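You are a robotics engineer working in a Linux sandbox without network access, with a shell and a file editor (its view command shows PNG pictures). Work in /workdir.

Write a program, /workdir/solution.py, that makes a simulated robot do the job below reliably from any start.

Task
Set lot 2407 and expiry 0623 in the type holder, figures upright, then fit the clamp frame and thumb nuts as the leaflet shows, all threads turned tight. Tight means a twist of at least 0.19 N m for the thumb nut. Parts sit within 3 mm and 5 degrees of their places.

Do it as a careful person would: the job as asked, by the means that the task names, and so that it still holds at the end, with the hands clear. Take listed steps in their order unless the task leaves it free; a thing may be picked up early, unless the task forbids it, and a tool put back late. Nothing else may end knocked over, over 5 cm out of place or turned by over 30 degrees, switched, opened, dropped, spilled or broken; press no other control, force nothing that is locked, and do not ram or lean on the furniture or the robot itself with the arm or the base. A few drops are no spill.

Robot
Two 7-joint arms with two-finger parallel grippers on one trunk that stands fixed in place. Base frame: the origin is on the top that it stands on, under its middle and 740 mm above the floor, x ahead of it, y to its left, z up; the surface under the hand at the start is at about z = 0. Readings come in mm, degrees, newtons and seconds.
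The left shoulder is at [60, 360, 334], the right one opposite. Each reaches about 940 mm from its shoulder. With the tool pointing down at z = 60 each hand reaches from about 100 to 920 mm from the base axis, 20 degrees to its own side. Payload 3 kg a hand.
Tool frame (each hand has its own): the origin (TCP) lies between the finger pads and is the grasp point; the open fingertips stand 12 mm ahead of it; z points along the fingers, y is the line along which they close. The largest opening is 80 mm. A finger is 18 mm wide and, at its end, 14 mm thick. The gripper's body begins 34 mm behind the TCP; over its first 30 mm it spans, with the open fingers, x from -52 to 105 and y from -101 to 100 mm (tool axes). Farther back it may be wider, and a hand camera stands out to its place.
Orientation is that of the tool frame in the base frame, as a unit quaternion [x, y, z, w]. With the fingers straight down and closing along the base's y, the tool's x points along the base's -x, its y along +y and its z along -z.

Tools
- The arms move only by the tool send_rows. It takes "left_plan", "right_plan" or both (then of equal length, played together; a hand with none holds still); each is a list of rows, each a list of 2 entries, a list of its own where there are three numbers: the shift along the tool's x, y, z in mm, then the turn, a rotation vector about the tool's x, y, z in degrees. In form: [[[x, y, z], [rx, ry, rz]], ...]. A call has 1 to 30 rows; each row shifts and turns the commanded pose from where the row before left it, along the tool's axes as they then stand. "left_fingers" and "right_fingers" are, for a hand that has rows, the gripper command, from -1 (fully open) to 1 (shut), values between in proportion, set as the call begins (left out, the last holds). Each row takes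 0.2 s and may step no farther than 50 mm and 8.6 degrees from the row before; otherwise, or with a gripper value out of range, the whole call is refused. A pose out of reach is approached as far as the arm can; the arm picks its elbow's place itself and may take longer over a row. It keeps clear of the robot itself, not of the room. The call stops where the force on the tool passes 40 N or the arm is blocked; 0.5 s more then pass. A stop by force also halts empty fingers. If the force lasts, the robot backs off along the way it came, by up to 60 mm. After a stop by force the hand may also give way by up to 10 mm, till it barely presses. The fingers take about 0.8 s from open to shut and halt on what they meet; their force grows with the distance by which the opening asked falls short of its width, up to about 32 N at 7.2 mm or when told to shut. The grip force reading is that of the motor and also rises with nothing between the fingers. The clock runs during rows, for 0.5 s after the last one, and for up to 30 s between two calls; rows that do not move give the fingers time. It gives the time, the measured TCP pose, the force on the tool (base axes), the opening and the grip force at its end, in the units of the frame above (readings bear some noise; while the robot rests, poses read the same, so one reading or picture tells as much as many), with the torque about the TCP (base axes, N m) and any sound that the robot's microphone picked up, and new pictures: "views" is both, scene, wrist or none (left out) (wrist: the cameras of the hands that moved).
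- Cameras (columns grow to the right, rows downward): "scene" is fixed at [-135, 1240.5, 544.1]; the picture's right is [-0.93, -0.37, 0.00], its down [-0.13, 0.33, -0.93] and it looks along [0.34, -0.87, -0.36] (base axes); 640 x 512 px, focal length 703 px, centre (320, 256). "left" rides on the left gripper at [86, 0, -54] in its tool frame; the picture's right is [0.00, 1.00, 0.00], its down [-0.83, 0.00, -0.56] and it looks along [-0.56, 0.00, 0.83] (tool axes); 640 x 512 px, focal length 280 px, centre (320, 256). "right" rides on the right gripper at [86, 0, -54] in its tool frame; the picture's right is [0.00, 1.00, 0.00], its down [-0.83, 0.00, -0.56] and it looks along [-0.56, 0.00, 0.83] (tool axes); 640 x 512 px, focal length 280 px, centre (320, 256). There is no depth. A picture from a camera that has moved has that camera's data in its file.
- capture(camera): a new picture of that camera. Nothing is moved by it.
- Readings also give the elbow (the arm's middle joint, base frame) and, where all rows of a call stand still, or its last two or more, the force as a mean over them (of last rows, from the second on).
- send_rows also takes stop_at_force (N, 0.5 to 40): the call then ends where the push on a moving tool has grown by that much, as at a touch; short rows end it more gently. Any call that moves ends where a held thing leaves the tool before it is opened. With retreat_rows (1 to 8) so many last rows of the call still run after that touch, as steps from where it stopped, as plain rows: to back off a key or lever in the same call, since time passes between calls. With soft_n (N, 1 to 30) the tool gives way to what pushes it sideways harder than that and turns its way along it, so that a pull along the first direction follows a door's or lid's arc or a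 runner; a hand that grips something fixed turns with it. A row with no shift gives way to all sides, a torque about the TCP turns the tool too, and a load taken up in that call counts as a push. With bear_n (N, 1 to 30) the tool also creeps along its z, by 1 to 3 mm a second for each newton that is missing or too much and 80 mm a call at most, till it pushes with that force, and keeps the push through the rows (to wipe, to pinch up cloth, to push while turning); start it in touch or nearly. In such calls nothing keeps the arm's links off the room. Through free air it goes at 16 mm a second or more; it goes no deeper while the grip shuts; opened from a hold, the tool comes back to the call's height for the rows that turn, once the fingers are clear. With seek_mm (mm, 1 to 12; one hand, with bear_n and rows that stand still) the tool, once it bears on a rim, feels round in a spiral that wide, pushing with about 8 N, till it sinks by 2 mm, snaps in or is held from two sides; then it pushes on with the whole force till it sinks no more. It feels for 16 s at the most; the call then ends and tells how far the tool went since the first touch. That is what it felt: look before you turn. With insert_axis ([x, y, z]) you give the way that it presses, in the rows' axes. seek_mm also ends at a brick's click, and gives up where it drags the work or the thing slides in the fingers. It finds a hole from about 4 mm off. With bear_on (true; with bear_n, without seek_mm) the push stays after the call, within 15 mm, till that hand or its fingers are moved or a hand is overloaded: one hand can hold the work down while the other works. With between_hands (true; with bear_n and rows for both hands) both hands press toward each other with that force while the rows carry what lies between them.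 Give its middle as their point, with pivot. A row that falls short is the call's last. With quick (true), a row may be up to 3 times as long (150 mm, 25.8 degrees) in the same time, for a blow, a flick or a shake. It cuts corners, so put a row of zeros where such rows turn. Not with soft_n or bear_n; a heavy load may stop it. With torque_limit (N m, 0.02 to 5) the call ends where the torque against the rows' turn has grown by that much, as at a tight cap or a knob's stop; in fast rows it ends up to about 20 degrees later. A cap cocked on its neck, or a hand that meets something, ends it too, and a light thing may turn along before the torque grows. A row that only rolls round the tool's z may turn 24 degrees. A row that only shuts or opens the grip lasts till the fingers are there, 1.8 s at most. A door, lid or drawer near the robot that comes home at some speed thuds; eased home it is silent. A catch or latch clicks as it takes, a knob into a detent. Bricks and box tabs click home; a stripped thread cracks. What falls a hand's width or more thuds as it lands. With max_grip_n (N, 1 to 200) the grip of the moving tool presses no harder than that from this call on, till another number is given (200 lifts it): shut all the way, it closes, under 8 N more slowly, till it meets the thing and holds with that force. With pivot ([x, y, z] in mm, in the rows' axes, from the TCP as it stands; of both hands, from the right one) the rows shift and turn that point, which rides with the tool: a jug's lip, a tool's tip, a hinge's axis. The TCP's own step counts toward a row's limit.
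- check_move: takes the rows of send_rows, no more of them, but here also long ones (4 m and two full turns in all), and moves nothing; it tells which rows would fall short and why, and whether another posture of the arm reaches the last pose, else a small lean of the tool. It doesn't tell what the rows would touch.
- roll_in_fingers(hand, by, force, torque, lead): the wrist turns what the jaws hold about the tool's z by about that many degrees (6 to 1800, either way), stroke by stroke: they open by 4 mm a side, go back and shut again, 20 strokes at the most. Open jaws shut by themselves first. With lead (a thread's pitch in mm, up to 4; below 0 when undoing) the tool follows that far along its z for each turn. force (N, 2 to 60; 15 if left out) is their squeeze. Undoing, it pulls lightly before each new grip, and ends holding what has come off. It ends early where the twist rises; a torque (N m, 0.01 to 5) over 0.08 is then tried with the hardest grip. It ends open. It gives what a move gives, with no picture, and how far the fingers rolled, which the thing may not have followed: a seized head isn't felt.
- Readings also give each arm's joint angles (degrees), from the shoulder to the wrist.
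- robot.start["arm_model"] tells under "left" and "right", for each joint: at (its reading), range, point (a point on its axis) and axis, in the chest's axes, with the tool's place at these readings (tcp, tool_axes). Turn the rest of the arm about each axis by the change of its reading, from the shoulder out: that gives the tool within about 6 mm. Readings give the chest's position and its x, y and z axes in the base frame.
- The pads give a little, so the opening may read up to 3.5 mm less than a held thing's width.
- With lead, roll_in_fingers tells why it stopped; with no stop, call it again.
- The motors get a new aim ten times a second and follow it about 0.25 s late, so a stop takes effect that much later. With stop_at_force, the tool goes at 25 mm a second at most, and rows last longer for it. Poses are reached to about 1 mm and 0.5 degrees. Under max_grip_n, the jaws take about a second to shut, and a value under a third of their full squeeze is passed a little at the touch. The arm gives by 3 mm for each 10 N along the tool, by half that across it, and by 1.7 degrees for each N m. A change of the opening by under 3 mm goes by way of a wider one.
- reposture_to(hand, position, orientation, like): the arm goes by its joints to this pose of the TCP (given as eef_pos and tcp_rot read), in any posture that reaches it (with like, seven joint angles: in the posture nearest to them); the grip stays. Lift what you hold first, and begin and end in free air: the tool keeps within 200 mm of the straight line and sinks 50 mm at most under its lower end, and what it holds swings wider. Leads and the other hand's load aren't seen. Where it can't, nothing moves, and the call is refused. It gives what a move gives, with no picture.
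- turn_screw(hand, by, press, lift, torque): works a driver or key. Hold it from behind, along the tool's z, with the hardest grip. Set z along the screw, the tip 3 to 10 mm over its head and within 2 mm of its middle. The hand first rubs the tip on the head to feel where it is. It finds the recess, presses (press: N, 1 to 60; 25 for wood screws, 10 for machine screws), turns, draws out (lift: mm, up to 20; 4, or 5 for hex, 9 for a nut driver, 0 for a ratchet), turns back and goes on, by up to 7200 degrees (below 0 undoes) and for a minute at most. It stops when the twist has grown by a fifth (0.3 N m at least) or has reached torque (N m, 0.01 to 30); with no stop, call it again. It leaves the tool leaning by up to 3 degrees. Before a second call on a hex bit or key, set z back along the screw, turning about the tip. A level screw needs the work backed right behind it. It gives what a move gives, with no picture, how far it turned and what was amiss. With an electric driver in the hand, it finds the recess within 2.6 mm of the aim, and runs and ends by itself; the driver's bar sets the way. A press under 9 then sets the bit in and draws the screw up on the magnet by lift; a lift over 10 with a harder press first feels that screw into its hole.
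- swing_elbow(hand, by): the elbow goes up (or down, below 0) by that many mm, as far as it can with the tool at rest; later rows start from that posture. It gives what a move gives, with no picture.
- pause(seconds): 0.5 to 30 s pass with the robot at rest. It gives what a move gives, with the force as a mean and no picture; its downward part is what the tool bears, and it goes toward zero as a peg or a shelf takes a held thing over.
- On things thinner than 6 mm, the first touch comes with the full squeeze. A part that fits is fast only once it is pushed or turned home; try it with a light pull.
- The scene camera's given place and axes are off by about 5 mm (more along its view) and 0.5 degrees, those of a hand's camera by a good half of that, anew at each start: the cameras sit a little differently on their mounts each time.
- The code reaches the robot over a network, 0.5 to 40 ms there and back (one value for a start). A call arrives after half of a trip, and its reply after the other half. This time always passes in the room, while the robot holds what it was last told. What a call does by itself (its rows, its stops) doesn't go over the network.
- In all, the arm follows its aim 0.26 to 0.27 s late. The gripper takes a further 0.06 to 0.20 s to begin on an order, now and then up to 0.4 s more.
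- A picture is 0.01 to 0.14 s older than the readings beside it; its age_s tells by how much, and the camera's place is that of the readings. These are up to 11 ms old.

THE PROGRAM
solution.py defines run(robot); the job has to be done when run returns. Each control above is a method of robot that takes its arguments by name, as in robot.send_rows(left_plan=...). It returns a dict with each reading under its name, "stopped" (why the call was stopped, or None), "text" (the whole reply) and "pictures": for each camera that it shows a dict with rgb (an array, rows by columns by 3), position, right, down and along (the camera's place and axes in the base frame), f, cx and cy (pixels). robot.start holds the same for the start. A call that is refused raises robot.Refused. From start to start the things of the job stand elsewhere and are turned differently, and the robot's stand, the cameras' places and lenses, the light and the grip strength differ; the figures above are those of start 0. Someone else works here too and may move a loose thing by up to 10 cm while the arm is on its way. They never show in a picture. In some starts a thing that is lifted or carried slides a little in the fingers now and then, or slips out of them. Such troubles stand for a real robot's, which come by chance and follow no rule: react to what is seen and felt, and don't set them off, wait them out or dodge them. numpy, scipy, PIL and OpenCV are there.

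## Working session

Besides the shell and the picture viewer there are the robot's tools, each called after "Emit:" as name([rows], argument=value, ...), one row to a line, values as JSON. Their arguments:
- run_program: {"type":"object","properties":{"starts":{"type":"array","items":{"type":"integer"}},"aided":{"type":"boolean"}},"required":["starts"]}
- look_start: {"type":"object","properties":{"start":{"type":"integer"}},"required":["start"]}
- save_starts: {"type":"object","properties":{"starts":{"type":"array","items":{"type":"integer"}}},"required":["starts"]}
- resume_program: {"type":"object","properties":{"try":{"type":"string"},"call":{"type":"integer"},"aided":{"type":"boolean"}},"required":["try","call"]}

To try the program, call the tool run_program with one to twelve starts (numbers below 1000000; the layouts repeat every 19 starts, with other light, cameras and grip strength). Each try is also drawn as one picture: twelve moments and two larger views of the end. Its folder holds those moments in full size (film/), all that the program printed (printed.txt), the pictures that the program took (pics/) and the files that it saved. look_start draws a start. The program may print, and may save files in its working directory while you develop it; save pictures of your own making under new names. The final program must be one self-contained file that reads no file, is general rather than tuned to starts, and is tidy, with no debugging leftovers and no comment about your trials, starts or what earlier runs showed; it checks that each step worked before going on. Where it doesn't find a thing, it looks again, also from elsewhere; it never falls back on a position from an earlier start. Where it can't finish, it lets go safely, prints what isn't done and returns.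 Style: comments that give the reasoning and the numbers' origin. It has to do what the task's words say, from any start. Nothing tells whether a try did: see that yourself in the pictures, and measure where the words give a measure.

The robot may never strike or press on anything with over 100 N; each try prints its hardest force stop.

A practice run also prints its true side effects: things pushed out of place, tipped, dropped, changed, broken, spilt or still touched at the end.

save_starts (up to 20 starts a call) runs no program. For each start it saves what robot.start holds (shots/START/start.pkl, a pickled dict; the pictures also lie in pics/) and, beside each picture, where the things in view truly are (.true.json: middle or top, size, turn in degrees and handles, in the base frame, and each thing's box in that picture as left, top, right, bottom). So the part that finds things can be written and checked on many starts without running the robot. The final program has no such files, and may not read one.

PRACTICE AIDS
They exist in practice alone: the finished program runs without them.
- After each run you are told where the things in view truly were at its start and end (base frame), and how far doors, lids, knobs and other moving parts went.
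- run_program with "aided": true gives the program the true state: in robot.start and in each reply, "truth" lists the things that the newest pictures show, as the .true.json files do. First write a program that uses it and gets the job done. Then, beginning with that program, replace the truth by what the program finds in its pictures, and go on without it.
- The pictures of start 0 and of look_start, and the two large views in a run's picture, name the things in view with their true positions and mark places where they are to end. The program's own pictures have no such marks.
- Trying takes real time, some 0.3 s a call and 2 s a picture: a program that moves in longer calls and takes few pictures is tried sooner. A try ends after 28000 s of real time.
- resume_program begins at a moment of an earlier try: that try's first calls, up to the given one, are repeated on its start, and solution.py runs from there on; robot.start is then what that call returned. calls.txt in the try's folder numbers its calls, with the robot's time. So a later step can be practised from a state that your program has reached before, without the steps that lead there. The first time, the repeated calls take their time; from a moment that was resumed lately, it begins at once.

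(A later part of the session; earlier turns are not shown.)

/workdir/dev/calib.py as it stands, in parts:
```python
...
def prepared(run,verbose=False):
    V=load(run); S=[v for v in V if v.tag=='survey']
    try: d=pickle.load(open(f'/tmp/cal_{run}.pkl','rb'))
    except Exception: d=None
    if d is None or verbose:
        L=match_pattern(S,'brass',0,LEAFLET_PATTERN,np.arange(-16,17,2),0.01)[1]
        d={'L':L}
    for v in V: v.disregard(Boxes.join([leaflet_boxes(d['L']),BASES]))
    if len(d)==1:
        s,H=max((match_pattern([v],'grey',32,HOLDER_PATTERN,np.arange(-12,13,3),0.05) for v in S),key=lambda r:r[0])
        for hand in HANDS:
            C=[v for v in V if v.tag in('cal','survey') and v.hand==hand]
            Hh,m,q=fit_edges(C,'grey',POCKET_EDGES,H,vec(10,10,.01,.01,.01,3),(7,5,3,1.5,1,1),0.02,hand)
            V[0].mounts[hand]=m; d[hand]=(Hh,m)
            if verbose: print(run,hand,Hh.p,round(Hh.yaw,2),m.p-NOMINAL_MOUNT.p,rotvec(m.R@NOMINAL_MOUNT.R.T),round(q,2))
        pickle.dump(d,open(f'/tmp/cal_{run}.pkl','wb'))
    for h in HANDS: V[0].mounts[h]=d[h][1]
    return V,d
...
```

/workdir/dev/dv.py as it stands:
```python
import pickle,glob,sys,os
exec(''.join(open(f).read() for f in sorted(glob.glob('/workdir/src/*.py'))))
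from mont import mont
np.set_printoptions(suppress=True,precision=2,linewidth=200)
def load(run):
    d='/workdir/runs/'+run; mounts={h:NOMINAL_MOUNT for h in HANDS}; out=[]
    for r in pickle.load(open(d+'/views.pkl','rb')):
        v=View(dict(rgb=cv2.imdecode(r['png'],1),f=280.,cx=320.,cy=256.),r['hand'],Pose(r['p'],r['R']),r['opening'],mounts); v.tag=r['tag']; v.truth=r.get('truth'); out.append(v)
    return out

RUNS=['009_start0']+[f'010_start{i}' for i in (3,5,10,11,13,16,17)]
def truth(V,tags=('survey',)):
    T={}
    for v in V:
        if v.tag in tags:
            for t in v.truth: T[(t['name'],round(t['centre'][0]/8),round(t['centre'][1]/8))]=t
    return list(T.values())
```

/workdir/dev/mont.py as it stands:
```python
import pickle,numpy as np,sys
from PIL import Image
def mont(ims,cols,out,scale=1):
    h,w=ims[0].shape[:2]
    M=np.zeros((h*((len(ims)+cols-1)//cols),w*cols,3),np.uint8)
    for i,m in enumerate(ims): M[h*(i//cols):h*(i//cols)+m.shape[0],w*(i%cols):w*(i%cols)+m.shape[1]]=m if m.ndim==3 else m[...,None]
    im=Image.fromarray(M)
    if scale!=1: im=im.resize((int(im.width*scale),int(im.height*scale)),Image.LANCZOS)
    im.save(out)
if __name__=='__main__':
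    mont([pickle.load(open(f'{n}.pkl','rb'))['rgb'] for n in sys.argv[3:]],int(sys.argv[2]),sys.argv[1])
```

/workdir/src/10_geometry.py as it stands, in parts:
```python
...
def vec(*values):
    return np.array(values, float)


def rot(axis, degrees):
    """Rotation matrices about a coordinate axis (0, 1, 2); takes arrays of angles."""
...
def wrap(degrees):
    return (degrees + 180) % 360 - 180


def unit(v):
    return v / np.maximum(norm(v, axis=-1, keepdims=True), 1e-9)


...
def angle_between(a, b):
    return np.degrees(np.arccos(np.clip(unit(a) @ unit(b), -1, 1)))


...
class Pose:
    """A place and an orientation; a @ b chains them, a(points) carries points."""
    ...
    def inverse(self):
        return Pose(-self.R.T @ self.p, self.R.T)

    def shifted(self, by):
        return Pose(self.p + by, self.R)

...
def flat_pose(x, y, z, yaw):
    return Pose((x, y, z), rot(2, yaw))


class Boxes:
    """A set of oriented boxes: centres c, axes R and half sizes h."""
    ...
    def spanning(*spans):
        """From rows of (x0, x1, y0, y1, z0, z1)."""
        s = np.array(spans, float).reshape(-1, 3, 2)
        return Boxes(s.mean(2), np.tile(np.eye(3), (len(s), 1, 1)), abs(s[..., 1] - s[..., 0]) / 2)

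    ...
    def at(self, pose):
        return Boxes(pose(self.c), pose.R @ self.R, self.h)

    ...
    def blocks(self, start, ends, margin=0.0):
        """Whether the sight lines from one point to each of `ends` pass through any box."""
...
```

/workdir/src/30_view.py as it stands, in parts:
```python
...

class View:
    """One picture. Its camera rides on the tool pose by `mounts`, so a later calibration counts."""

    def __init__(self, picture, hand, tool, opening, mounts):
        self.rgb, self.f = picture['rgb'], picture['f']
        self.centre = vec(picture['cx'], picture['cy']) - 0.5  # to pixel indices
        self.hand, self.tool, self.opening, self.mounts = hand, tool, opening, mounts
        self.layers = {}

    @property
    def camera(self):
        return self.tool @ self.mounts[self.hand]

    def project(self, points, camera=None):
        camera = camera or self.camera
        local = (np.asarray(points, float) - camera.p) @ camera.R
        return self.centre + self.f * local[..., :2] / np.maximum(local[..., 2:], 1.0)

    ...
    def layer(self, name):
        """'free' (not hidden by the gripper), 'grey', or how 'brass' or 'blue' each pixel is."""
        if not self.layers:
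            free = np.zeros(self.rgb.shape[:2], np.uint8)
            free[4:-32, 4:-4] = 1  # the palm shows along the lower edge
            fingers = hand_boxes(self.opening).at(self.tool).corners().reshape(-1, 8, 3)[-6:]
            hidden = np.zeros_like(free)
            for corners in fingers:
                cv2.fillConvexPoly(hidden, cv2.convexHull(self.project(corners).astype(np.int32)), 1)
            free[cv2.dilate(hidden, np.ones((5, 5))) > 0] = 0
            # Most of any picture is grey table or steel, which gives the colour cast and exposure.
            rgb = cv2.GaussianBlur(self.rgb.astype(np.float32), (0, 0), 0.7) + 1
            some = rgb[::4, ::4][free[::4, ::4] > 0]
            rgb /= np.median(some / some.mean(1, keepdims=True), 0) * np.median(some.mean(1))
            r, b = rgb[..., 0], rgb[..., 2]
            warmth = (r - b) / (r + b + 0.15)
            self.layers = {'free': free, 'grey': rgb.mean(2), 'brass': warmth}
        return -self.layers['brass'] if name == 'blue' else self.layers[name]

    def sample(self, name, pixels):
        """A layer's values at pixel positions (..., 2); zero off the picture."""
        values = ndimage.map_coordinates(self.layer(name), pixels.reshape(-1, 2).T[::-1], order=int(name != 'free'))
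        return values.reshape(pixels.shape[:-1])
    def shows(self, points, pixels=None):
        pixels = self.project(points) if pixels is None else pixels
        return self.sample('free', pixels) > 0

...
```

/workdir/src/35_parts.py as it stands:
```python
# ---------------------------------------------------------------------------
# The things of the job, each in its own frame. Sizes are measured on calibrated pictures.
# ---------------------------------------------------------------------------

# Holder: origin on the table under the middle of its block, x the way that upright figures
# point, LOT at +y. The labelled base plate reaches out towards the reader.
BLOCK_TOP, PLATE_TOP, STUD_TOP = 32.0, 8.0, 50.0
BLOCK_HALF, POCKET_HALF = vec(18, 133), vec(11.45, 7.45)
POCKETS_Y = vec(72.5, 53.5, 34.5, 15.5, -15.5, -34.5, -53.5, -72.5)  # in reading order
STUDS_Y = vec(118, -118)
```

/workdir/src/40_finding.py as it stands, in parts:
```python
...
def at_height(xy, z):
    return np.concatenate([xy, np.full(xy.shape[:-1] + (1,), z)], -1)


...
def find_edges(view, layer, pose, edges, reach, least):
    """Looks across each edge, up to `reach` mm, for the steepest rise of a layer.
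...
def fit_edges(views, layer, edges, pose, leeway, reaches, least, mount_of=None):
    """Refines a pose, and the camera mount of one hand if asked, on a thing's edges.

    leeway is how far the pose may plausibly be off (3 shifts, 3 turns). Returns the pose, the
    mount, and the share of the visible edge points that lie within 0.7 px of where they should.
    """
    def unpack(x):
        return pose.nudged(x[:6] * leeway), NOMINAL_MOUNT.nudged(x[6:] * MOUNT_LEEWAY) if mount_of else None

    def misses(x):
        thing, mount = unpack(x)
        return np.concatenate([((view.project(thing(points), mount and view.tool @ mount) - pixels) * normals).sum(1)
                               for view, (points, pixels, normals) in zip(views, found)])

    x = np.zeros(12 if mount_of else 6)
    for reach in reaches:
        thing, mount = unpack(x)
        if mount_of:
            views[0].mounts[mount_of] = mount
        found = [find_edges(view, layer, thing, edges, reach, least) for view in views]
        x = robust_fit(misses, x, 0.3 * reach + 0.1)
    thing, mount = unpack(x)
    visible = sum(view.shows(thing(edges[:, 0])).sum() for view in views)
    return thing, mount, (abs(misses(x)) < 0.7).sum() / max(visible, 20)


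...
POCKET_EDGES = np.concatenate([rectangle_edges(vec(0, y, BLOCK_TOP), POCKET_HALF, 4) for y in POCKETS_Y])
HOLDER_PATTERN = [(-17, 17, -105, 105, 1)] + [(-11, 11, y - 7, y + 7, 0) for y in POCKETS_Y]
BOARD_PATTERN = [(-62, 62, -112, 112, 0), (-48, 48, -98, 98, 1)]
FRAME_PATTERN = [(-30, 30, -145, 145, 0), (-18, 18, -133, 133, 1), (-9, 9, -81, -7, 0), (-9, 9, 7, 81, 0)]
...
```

View /tmp/v/a.png

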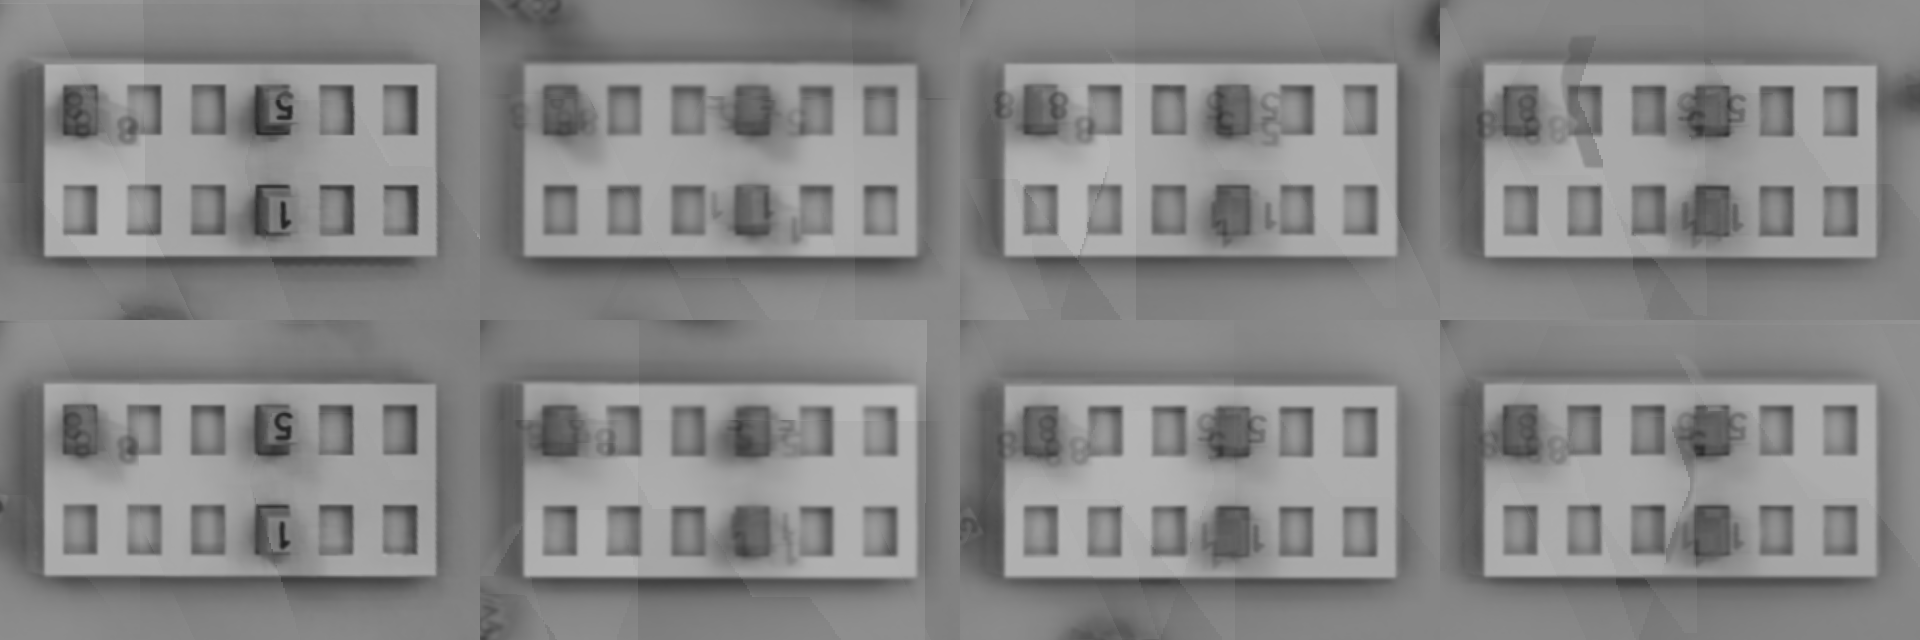

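```bash
cd /workdir && python - <<'E'
s=open('/workdir/src/40_finding.py').read()
s=s.replace("BOARD_PATTERN = [(-62, 62, -112, 112, 0), (-48, 48, -98, 98, 1)]",
"""BOARD_PATTERN = [(-56, 56, -106, 106, 0), (-48, 48, -98, 98, 1)] + [
    (x - 12, x + 12, y - 8, y + 8, 0.3) for x in (-25, 25) for y in range(-80, 81, 32)]""")
s=s.replace('''    leeway is how far''','''    edges(view, pose) gives the edges to look for. leeway is how far''')
s=s.replace("found = [find_edges(view, layer, thing, edges, reach, least) for view in views]",
"sought = [edges(view, thing) for view in views]\n        found = [find_edges(view, layer, thing, rows, reach, least) for view, rows in zip(views, sought)]")
s=s.replace("visible = sum(view.shows(thing(edges[:, 0])).sum() for view in views)","visible = sum(view.shows(thing(rows[:, 0])).sum() for view, rows in zip(views, sought))")
open('/workdir/src/40_finding.py','w').write(s)
s=open('/workdir/src/30_view.py').read()
s=s.replace('''            warmth = (r - b) / (r + b + 0.15)
            self.layers = {'free': free, 'grey': rgb.mean(2), 'brass': warmth}
        return -self.layers['brass'] if name == 'blue' else self.layers[name]
''','''            warmth = (r - b) / (r + b + 0.15)
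            # Closing and filling make the black figure count with the brass round it.
            brass = cv2.morphologyEx((warmth > BRASS_WARMTH).astype(np.uint8), cv2.MORPH_CLOSE, np.ones((3, 3)))
            self.layers = {'free': free, 'grey': rgb.mean(2), 'warm': warmth, 'cold': -warmth, 'yellow': r - b,
                           'blue': b - r, 'brass': ndimage.binary_fill_holes(brass).astype(np.float32)}
        return self.layers[name]
''')
s=s.replace('''

class View''','''
BRASS_WARMTH = 0.2  # (red - blue) / (red + blue): grey is 0, paper under 0.12, brass over 0.3


class View''',1)
open('/workdir/src/30_view.py','w').write(s)
s=open('/workdir/dev/calib.py').read()
s=s.replace("'brass',0,LEAF","'warm',0,LEAF").replace("POCKET_EDGES,","lambda v,p:POCKET_EDGES,")
open('/workdir/dev/calib.py','w').write(s)
E
cat >> src/35_parts.py <<'E'
# Type: origin under the middle of its foot, with the axes that the holder has once it is set.
FOOT, HEAD = (-11, 11, -7, 7, 0, 12), (-8, 8, -7, 7, 12, 27)
TYPE = Boxes.spanning(FOOT, HEAD)
TYPE_MIDDLE, FIGURE_Z = vec(0, 0, 13), 27.8
E
cat > src/45_types.py <<'E'
# ---------------------------------------------------------------------------
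# Finding types by their brass outline, and reading their figures.
# ---------------------------------------------------------------------------

def resting(shape, R, middle):
    """The pose of a shape that is turned by R and lies on z = 0 with `middle` over the origin."""
    return Pose(vec(*-(R @ middle)[:2], -(shape.corners() @ R[2]).min()), R)


# On its foot, on a wide side, on a narrow side (tipped 12 degrees on to the head's edge), on its head.
TYPE_RESTS = [resting(TYPE, R, TYPE_MIDDLE) for R in (np.eye(3), rot(0, 90), rot(1, 102), rot(0, 180))]


def outline_edges(shape, screens=None):
    """For fit_edges: the edges of a set of boxes that form its outline and are not behind `screens`."""
    rows = []
    for c, h in zip(shape.c, shape.h):
        for k, a, b in product(range(3), (-1, 1), (-1, 1)):
            offset = np.roll(vec(0, a, b), k) * h
            rows += [(c + offset + t * (h[k] - 1.5) * np.eye(3)[k], np.eye(3)[k])
                     for t in np.linspace(-1, 1, 2 + int(min(h[k], 30)))]
    points, along = np.array(rows).transpose(1, 0, 2)

    def edges(view, pose):
        eye = pose.inverse()(view.camera.p)
        across = unit(np.cross(along, points - eye))
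        left, right = (shape.blocks(eye, eye + 3 * (points + s * 0.4 * across - eye)) for s in (1, -1))
        keep = left != right
        if screens:
            keep &= ~screens.blocks(view.camera.p, pose(points + 2 * unit(eye - points)))
        return np.stack([points, along, np.where(left[:, None], across, -across)], 1)[keep]

    return edges


def paint(view, boxes, corner=(0, 0), size=None):
    """The pixels that boxes cover, in a picture or in a part of it."""
    mask = np.zeros(size or view.rgb.shape[:2], np.uint8)
    corners = boxes.corners().reshape(-1, 8, 3)
    for box in corners[((corners - view.camera.p) @ view.camera.R[:, 2]).min(1) > 10]:
        cv2.fillConvexPoly(mask, cv2.convexHull((16 * (view.project(box) - corner)).astype(np.int32)), 1, shift=4)
    return mask


def search_type(views, seeds, others):
    """Likely poses of a type whose middle is near one of the seeds (one for each height), best first.

    A pose scores for each brass pixel that it covers and loses for each other one. Small shifts only
    slide the outline across a picture, so one correlation tries them all.
    """
    shifts = at_height(np.array(list(product(np.arange(-14, 15, 1.0), repeat=2))), 0)
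    origin = seeds[0]
    places = (seeds[:, None] + shifts).reshape(-1, 3)
    crops = []
    for view in views:
        scale = view.f / norm(origin - view.camera.p)
        slides = view.project(places) - view.project(origin)
        half, slack = int(27 * scale), int(min(abs(slides).max(), 150)) + 2
        centre = view.project(origin).round()
        brass = view.layer('brass') > 0
        evidence = np.where(brass, 1.0, -1.0) * view.layer('free') * (1 - paint(view, others))
        evidence = np.pad(evidence, 1).astype(np.float32)
        crop = cv2.getRectSubPix(evidence, (2 * (half + slack) + 1,) * 2, tuple(centre + 1))
        crops.append((view, crop / scale, centre - half, 2 * half + 1, np.clip(slides.round().astype(int) + slack, 0, 2 * slack)))
    found = []
    for rest, yaw in product(TYPE_RESTS, range(0, 360, 10)):
        if yaw >= 180 and abs(rest.R[2, 2]) > 0.9:
            continue  # upright, it looks the same from both ends
        pose = flat_pose(0, 0, -rest(TYPE_MIDDLE)[2], yaw) @ rest
        score = 0
        for view, crop, corner, size, slides in crops:
            mask = paint(view, TYPE.at(pose.shifted(origin)), corner, (size, size)).astype(np.float32)
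            score = score + cv2.matchTemplate(crop, mask, cv2.TM_CCORR)[slides[:, 1], slides[:, 0]]
        found.append((score.max(), pose.shifted(places[score.argmax()])))
    return [pose for _, pose in sorted(found, key=lambda f: -f[0])]
E
cat > /tmp/a.py <<'E'
import sys,time; sys.path.insert(0,'/workdir/dev')
from calib import *
obs=[]; NONE=Boxes.spanning((0,1,0,1,-99,-98))
for run in RUNS:
    V,d=prepared(run); C=[v for v in V if v.tag=='close']
    for v0,v1 in zip(C[::2],C[1::2]):
        c=v0.camera.p+135*v0.camera.R[:,2]
        t=min(v1.truth,key=lambda t:norm(vec(*t['centre'])-c))
        if 'figure' not in t['name'] or norm(vec(*t['centre'])-c)>12 or 'one' in t['name']: continue
        t0=time.time()
        P=search_type([v0,v1],np.array([[c[0],c[1],z] for z in (13,7,10,21)]),NONE)[0]; t1=time.time()
        P2,_,q=fit_edges([v0,v1],'yellow',outline_edges(TYPE),P,vec(3,3,3,3,3,8),(2.5,1.5,1,.7),0.03)
        print(run,t['name'][7:-5],t['centre'],t['yaw'],t['tilt'],'|',P2((0,0,14)),round(wrap(P2.yaw-90),1),round(angle_between(P2.R[:,2],Z),1),round(q,2),round(t1-t0,2),round(time.time()-t1,2))
        obs.append((run,[V.index(v0),V.index(v1)],t,P2))
pickle.dump(obs,open('/tmp/obs.pkl','wb'))
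E
python /tmp/a.py
```

```text
Traceback (most recent call last):
  File "/tmp/a.py", line 11, in <module>
    P=search_type([v0,v1],np.array([[c[0],c[1],z] for z in (13,7,10,21)]),NONE)[0]; t1=time.time()
      ~~~~~~~~~~~^^^^^^^^^^^^^^^^^^^^^^^^^^^^^^^^^^^^^^^^^^^^^^^^^^^^^^^^^^^^^^
  File "<string>", line 581, in search_type
cv2.error: OpenCV(4.12.0) /io/opencv/modules/imgproc/src/templmatch.cpp:1168: error: (-215:Assertion failed) (depth == CV_8U || depth == CV_32F) && type == _templ.type() && _img.dims() <= 2 in function 'matchTemplate'
```

```bash
cd /workdir && sed -i 's|scale = view.f / norm(origin - view.camera.p)|scale = float(view.f / ((origin - view.camera.p) @ view.camera.R[:, 2]))|; s|half, slack = int(27 \* scale)|half, slack = int(30 * scale)|' src/45_types.py && sed -i "s|exec(''.join(open(f).read() for f in sorted(glob.glob('/workdir/src/\*.py'))))|for _f in sorted(glob.glob('/workdir/src/*.py')): exec(compile(open(_f).read(),_f,'exec'))|" dev/dv.py && python /tmp/a.py
```

```text
009_start0 seven [170.0, 505.0, 14.0] 48.0 0 | [169.85 504.73  13.02] 44.1 1.5 0.55 0.38 0.01
009_start0 three [453.0, 389.0, 14.0] 172.0 0 | [453.34 390.16  22.23] -79.5 1.3 0.19 0.29 0.01
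009_start0 zero [400.0, 280.0, 14.0] -17.0 0 | [400.15 280.27  12.85] -16.4 2.8 0.74 0.32 0.01
009_start0 zero [223.0, 257.0, 22.0] 46.0 0 | [223.9  257.24  20.72] 46.4 3.9 0.56 0.28 0.01
009_start0 four [227.0, 213.0, 22.0] -2.0 0 | [227.45 212.69  20.9 ] -4.0 3.2 0.55 0.29 0.01
009_start0 two [386.0, 184.0, 14.0] -125.0 0 | [386.03 184.16  13.08] 54.9 2.5 0.7 0.32 0.01
009_start0 two [329.0, 43.0, 14.0] 81.0 0 | [329.88  41.92  14.21] -85.4 2.5 0.27 0.32 0.01
010_start3 two [218.0, 246.0, 14.0] 66.0 0 | [217.55 245.56  10.72] 48.4 179.6 0.17 0.4 0.02
010_start3 four [413.0, 128.0, 14.0] 41.0 0 | [412.52 128.42  13.38] 40.2 2.0 0.74 0.38 0.02
010_start3 zero [492.0, 94.0, 14.0] 178.0 0 | [491.72  94.27  13.22] -2.5 1.5 0.74 0.36 0.01
010_start3 three [234.0, 81.0, 14.0] 137.0 0 | [234.22  81.05  13.81] -43.1 2.6 0.69 0.38 0.01
010_start3 two [399.0, -11.0, 14.0] 107.0 0 | [398.32 -10.27  13.51] -76.8 3.4 0.58 0.34 0.02
010_start3 zero [95.0, -13.0, 14.0] -107.0 0 | [ 95.27 -12.63  13.2 ] 74.6 3.2 0.65 0.47 0.04
010_start3 six [349.0, -26.0, 14.0] -12.0 0 | [348.67 -25.57  12.77] -11.6 1.8 0.72 0.46 0.02
010_start3 seven [290.0, -29.0, 14.0] -116.0 0 | [290.08 -28.92  13.53] 65.0 3.0 0.68 0.49 0.04
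010_start5 three [293.0, 402.0, 14.0] 78.0 0 | [292.62 401.46  12.94] -101.6 2.4 0.59 0.37 0.02
010_start5 zero [505.0, 360.0, 14.0] 14.0 0 | [504.87 359.87  14.45] 12.3 2.0 0.63 0.42 0.03
010_start5 two [434.0, 133.0, 14.0] -116.0 0 | [433.84 133.25  13.36] 62.9 1.9 0.75 0.45 0.02
010_start5 four [96.0, 70.0, 14.0] 71.0 0 | [96.96 70.24 13.02] 71.5 1.9 0.78 0.4 0.02
010_start5 six [449.0, -2.0, 14.0] 151.0 0 | [449.22  -1.93  12.98] -26.2 2.5 0.65 0.34 0.02
010_start5 seven [407.0, -19.0, 14.0] -38.0 0 | [406.46 -19.    12.91] -38.4 2.6 0.7 0.36 0.02
010_start5 zero [351.0, -24.0, 14.0] -15.0 0 | [350.98 -23.94  12.75] -13.7 0.7 0.69 0.34 0.02
010_start10 two [329.0, 360.0, 14.0] -167.0 0 | [327.32 360.06  15.19] -33.9 0.9 0.25 0.4 0.02
010_start10 three [481.0, 236.0, 14.0] -98.0 0 | [481.54 235.58  12.56] -96.7 2.9 0.74 0.35 0.02
010_start10 two [199.0, 208.0, 14.0] 46.0 0 | [198.69 208.29  12.68] 47.9 1.4 0.65 0.36 0.02
010_start10 zero [362.0, 81.0, 14.0] -177.0 0 | [361.76  81.16  12.68] 3.7 0.9 0.61 0.39 0.02
010_start10 seven [452.0, 36.0, 14.0] 54.0 0 | [452.45  37.23  13.53] 64.7 2.3 0.27 0.34 0.02
010_start10 zero [307.0, 30.0, 7.0] 25.0 90 | [306.89  31.09   7.55] 6.1 98.6 0.39 0.41 0.02
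010_start10 four [363.0, 7.0, 14.0] -150.0 0 | [362.35   7.71  12.7 ] 27.4 4.0 0.62 0.37 0.02
010_start10 six [187.0, -35.0, 7.0] 100.0 90 | [188.62 -35.69  12.7 ] -18.9 4.0 0.38 0.54 0.03
010_start11 six [268.0, 469.0, 14.0] -60.0 0 | [267.51 469.71  12.75] -60.2 1.0 0.6 0.38 0.02
010_start11 four [185.0, 317.0, 14.0] -175.0 0 | [181.12 316.79  20.16] 82.9 102.0 0.16 0.36 0.01
010_start11 zero [377.0, 289.0, 14.0] -17.0 0 | [376.81 288.92  13.43] -17.9 1.8 0.7 0.3 0.02
010_start11 three [166.0, 230.0, 14.0] 88.0 0 | [166.65 230.74  19.88] 57.3 1.2 0.17 0.31 0.02
010_start11 seven [406.0, 168.0, 14.0] -110.0 0 | [405.31 167.9   13.26] 69.8 2.7 0.62 0.32 0.01
010_start11 zero [452.0, 152.0, 14.0] 15.0 0 | [452.06 152.19  15.61] 15.1 3.7 0.68 0.27 0.01
010_start11 two [190.0, 146.0, 7.0] -38.0 90 | [191.98 144.25   8.24] 54.0 179.9 0.26 0.3 0.01
010_start11 two [365.0, 113.0, 14.0] -80.0 0 | [365.25 112.87  13.28] -80.3 0.7 0.79 0.29 0.01
010_start13 zero [457.0, 281.0, 14.0] -34.0 0 | [457.75 280.85  12.65] -34.0 1.8 0.75 0.43 0.02
010_start13 six [217.0, 269.0, 7.0] 64.0 90 | [217.97 270.08   5.97] -77.7 175.9 0.17 0.5 0.02
010_start13 zero [168.0, 191.0, 10.0] 41.0 102 | [167.91 191.12  10.07] -140.8 105.2 0.57 0.45 0.02
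010_start13 two [383.0, 156.0, 14.0] -108.0 0 | [383.43 155.75  12.67] 72.2 1.7 0.7 0.44 0.02
010_start13 three [323.0, 119.0, 14.0] -52.0 0 | [323.32 119.15  13.58] -54.4 2.1 0.57 0.42 0.02
010_start13 four [350.0, 15.0, 14.0] 97.0 0 | [350.35  14.72  12.27] -83.2 0.2 0.82 0.41 0.02
010_start13 two [323.0, -112.0, 14.0] 98.0 0 | [ 323.81 -112.1    13.28] -80.5 2.6 0.73 0.44 0.02
010_start16 two [231.0, 269.0, 14.0] 70.0 0 | [230.68 269.29  14.84] 67.2 1.4 0.53 0.41 0.02
010_start16 four [450.0, 183.0, 14.0] 174.0 0 | [449.62 182.75  13.14] -8.2 2.8 0.61 0.4 0.02
010_start16 three [388.0, 94.0, 14.0] -153.0 0 | [387.18  94.47  13.44] 25.6 2.8 0.73 0.42 0.01
010_start16 zero [174.0, 85.0, 14.0] -94.0 0 | [173.26  84.98  12.82] -92.5 1.1 0.65 0.33 0.02
010_start16 six [461.0, 75.0, 14.0] -64.0 0 | [461.87  76.4    8.92] -66.1 178.6 0.65 0.37 0.02
010_start16 zero [366.0, 29.0, 14.0] 71.0 0 | [366.23  28.15  12.94] 75.8 3.5 0.52 0.34 0.01
010_start16 seven [324.0, -9.0, 14.0] 62.0 0 | [325.53  -9.27  12.63] 61.9 179.5 0.51 0.36 0.02
010_start16 two [342.0, -150.0, 14.0] 2.0 0 | [ 341.68 -149.41   15.08] 4.3 1.7 0.63 0.34 0.02
010_start17 seven [538.0, 294.0, 14.0] -160.0 0 | [537.22 293.7   13.13] 17.9 2.7 0.63 0.35 0.01
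010_start17 zero [193.0, 250.0, 14.0] -21.0 0 | [192.44 249.77  12.8 ] -20.6 1.3 0.62 0.34 0.02
010_start17 two [195.0, 190.0, 14.0] 72.0 0 | [194.86 189.72  13.49] 70.6 2.0 0.62 0.43 0.03
010_start17 four [190.0, 105.0, 7.0] 141.0 90 | [191.31 103.74   6.23] 49.0 176.4 0.3 0.44 0.02
010_start17 three [323.0, 46.0, 14.0] 152.0 0 | [323.14  45.28  14.48] -26.4 2.9 0.58 0.39 0.02
010_start17 zero [371.0, 9.0, 14.0] 106.0 0 | [371.23   9.25  12.79] -76.3 1.8 0.55 0.31 0.01
010_start17 six [388.0, -32.0, 14.0] -153.0 0 | [388.43 -31.36  12.23] 27.1 1.2 0.78 0.3 0.01
010_start17 two [350.0, -55.0, 14.0] 91.0 0 | [350.66 -56.08  12.3 ] -87.6 3.0 0.68 0.3 0.01
```

```bash
cd /workdir && cat >> dev/dv.py <<'E'
def crop(v,c,half=40,zoom=4,draw=(),img=None):
    px=v.project(c).round(); im=v.rgb if img is None else np.clip(np.repeat(img[...,None],3,2),0,255).astype(np.uint8)
    M=np.array([[zoom,0,-zoom*(px[0]-half)],[0,zoom,-zoom*(px[1]-half)]],float)
    out=cv2.warpAffine(np.ascontiguousarray(im),M,(2*half*zoom,)*2,flags=cv2.INTER_CUBIC)
    for pts,col in draw:
        for q in (v.project(pts)@M[:,:2].T+M[:,2]).reshape(-1,2): cv2.circle(out,tuple(int(round(k)) for k in np.clip(q,-1e4,1e4)),1,col,-1)
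    return out
E
cat > /tmp/b.py <<'E'
import sys,time; sys.path.insert(0,'/workdir/dev')
from calib import *
obs=pickle.load(open('/tmp/obs.pkl','rb')); ims=[]; E=outline_edges(TYPE); cache={}
for k in (1,2,7,22,30,32,37,40,49):
    run,idx,t,P=obs[k]; V=cache.get(run) or cache.setdefault(run,prepared(run)[0])
    for i in idx:
        v=V[i]; c=vec(*t['centre']); ims+=[crop(v,c,40,4,[(P(E(v,P)[:,0]),(255,0,0))]),crop(v,c,40,4,img=v.layer('warm')*500)]
mont(ims,6,'/tmp/v/a.png')
E
python /tmp/b.py
```

```text
(no output)
```

View /tmp/v/a.png

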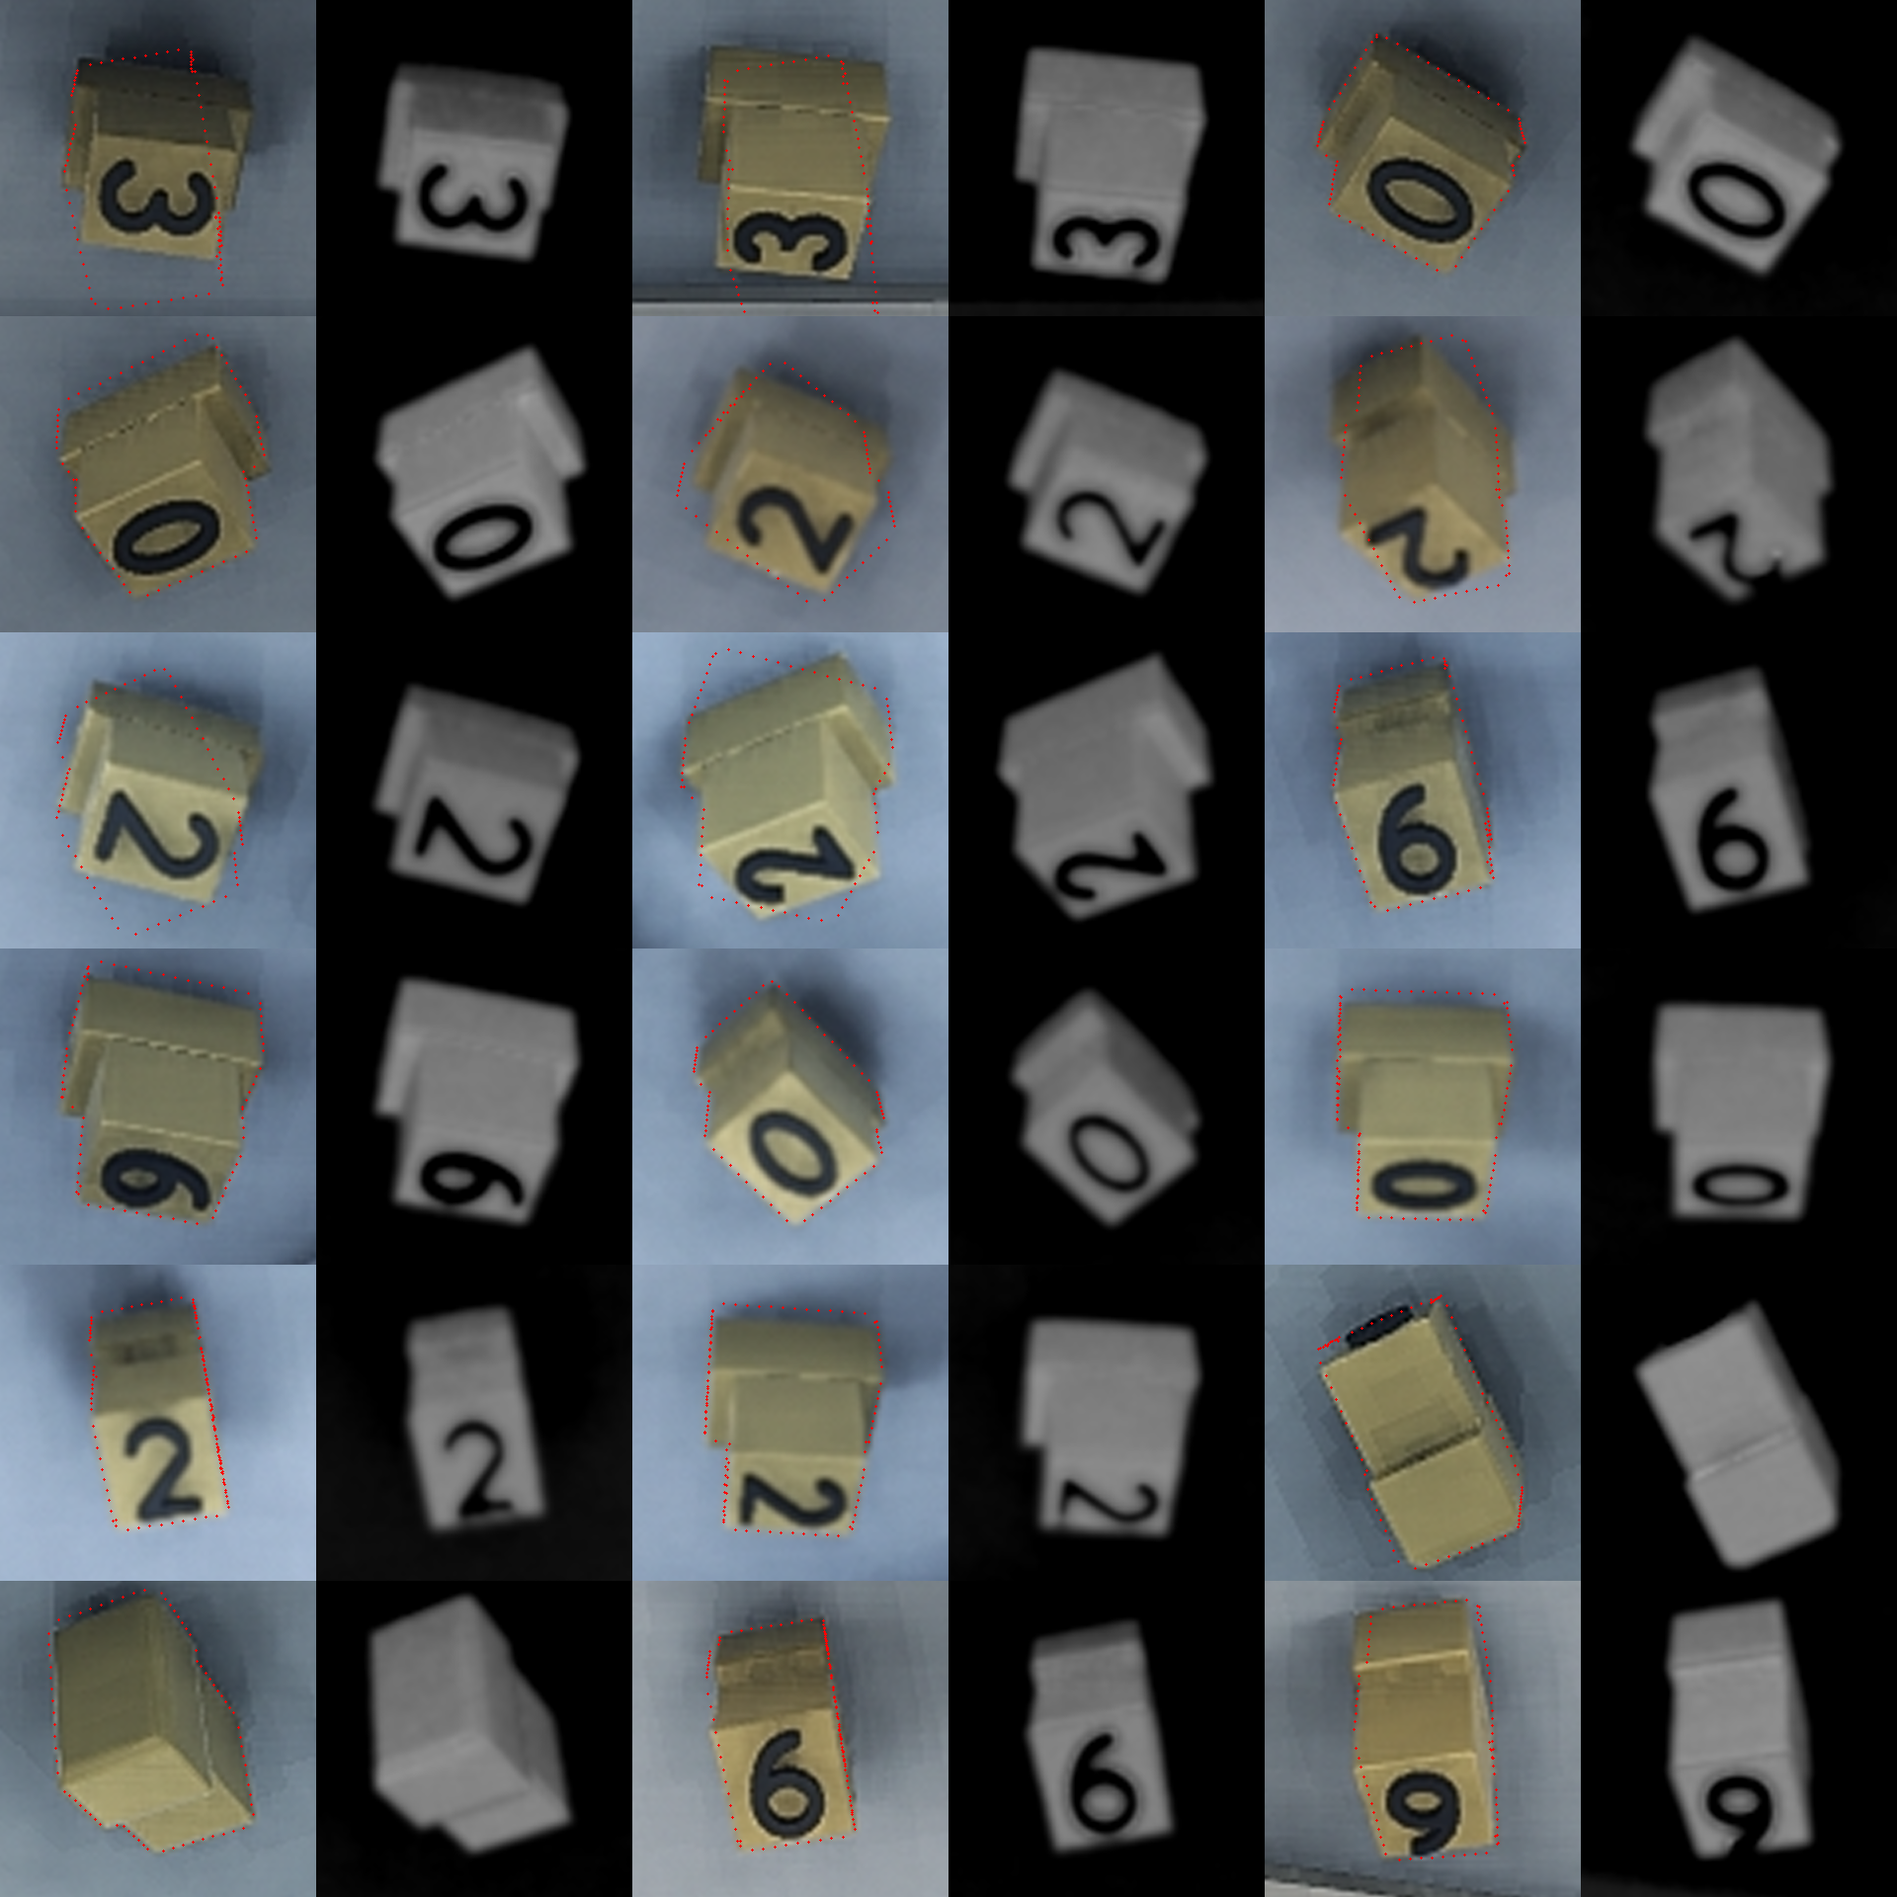

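```bash
cd /workdir && sed -i 's|^BRASS_WARMTH = 0.2 .*|BRASS_WARMTH = 0.125  # (red - blue) / (red + blue): grey is 0, paper 0.06, brass 0.22 to 0.3|' src/30_view.py && cat > /tmp/c.py <<'E'
import sys,time; sys.path.insert(0,'/workdir/dev')
from calib import *
obs=pickle.load(open('/tmp/obs.pkl','rb')); data=[]
for run in RUNS:
    V=prepared(run)[0]
    for r,idx,t,P in obs:
        if r!=run: continue
        c=vec(*t['centre'])
        if t['tilt']==0: P=flat_pose(c[0],c[1],c[2]-14,t['yaw']+90)
        elif t['tilt']==90:
            P=search_type([V[i] for i in idx],np.array([[c[0],c[1],7.]]),Boxes.spanning((0,1,0,1,-99,-98)))[0]; print(t,P.R[:,2],P((0,0,14)))
            if abs(P.R[2,1])<.9: continue
        else: continue
        for i in idx: V[i].layers={k:V[i].layers[k] for k in('free','yellow')}
        data.append([[V[i] for i in idx],P,t['tilt']])
    del V
def shape(d): return Boxes.spanning((-d[0],d[0],-d[1],d[1],d[2],d[3]),(-d[4],d[4],-d[5],d[5],d[3],d[6]),(-d[7],d[7],-d[8],d[8],0,d[2]))
d=vec(11,7,2,12,8,6.5,26,10,6)
for it in range(4):
    S=shape(d); E=outline_edges(S); M=[]; Q=[]
    for e in data:
        e[1],_,q=fit_edges(e[0],'yellow',E,e[1],vec(2,2,.01,.01,.01,4),(1.5,1,.7),0.03); Q.append(q)
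        for v in e[0]:
            pts,px,n=find_edges(v,'yellow',e[1],E(v,e[1]),.8,.03)
            b=np.sort(abs(abs(pts[:,None]-S.c)-S.h),-1)[...,1].argmin(1); M.append((v,e[1],b,(pts-S.c[b])/S.h[b],px,n))
    def res(x):
        S=shape(x); return np.concatenate([((v.project(P(S.c[b]+u*S.h[b]))-px)*n).sum(1) for v,P,b,u,px,n in M])
    d=least_squares(res,d,loss='cauchy',f_scale=.3).x; print(d,np.median(abs(res(d))),np.percentile(Q,[0,10,50]))
pickle.dump([e[1] for e in data],open('/tmp/poses.pkl','wb'))
E
python /tmp/c.py
```

```text
{'name': 'figure zero type', 'centre': [307.0, 30.0, 7.0], 'size': [14.0, 22.0, 28.0], 'yaw': 25.0, 'tilt': 90, 'foot_top_z': [0.0, 14.0]} [ 0.17 -0.96 -0.21] [306.17  31.04   6.79]
{'name': 'figure six type', 'centre': [187.0, -35.0, 7.0], 'size': [14.0, 22.0, 28.0], 'yaw': 100.0, 'tilt': 90, 'foot_top_z': [0.0, 14.0]} [-0.94  0.34  0.  ] [187.06 -35.66   7.  ]
{'name': 'figure two type', 'centre': [190.0, 146.0, 7.0], 'size': [14.0, 22.0, 28.0], 'yaw': -38.0, 'tilt': 90, 'foot_top_z': [0.0, 14.0]} [ 0.  0. -1.] [192. 145.   6.]
{'name': 'figure six type', 'centre': [217.0, 269.0, 7.0], 'size': [14.0, 22.0, 28.0], 'yaw': 64.0, 'tilt': 90, 'foot_top_z': [0.0, 14.0]} [-0.98 -0.17  0.  ] [217.02 268.83   7.  ]
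{'name': 'figure four type', 'centre': [190.0, 105.0, 7.0], 'size': [14.0, 22.0, 28.0], 'yaw': 141.0, 'tilt': 90, 'foot_top_z': [0.0, 14.0]} [-0.77  0.64  0.  ] [189.23 105.64   7.  ]
[10.9   6.97  1.86 11.96  7.9   6.79 25.97 10.05  6.05] 0.3206552008438532 [0.47 0.63 0.76]
[10.88  6.94  1.81 12.02  7.87  6.86 25.94 10.18  6.14] 0.317048697217006 [0.58 0.69 0.81]
[10.88  6.93  1.83 12.06  7.87  6.87 25.94 10.26  6.22] 0.30934339626411883 [0.57 0.71 0.81]
[10.89  6.92  1.85 12.07  7.86  6.88 25.94 10.3   6.29] 0.3111671389905407 [0.56 0.7  0.81]
```

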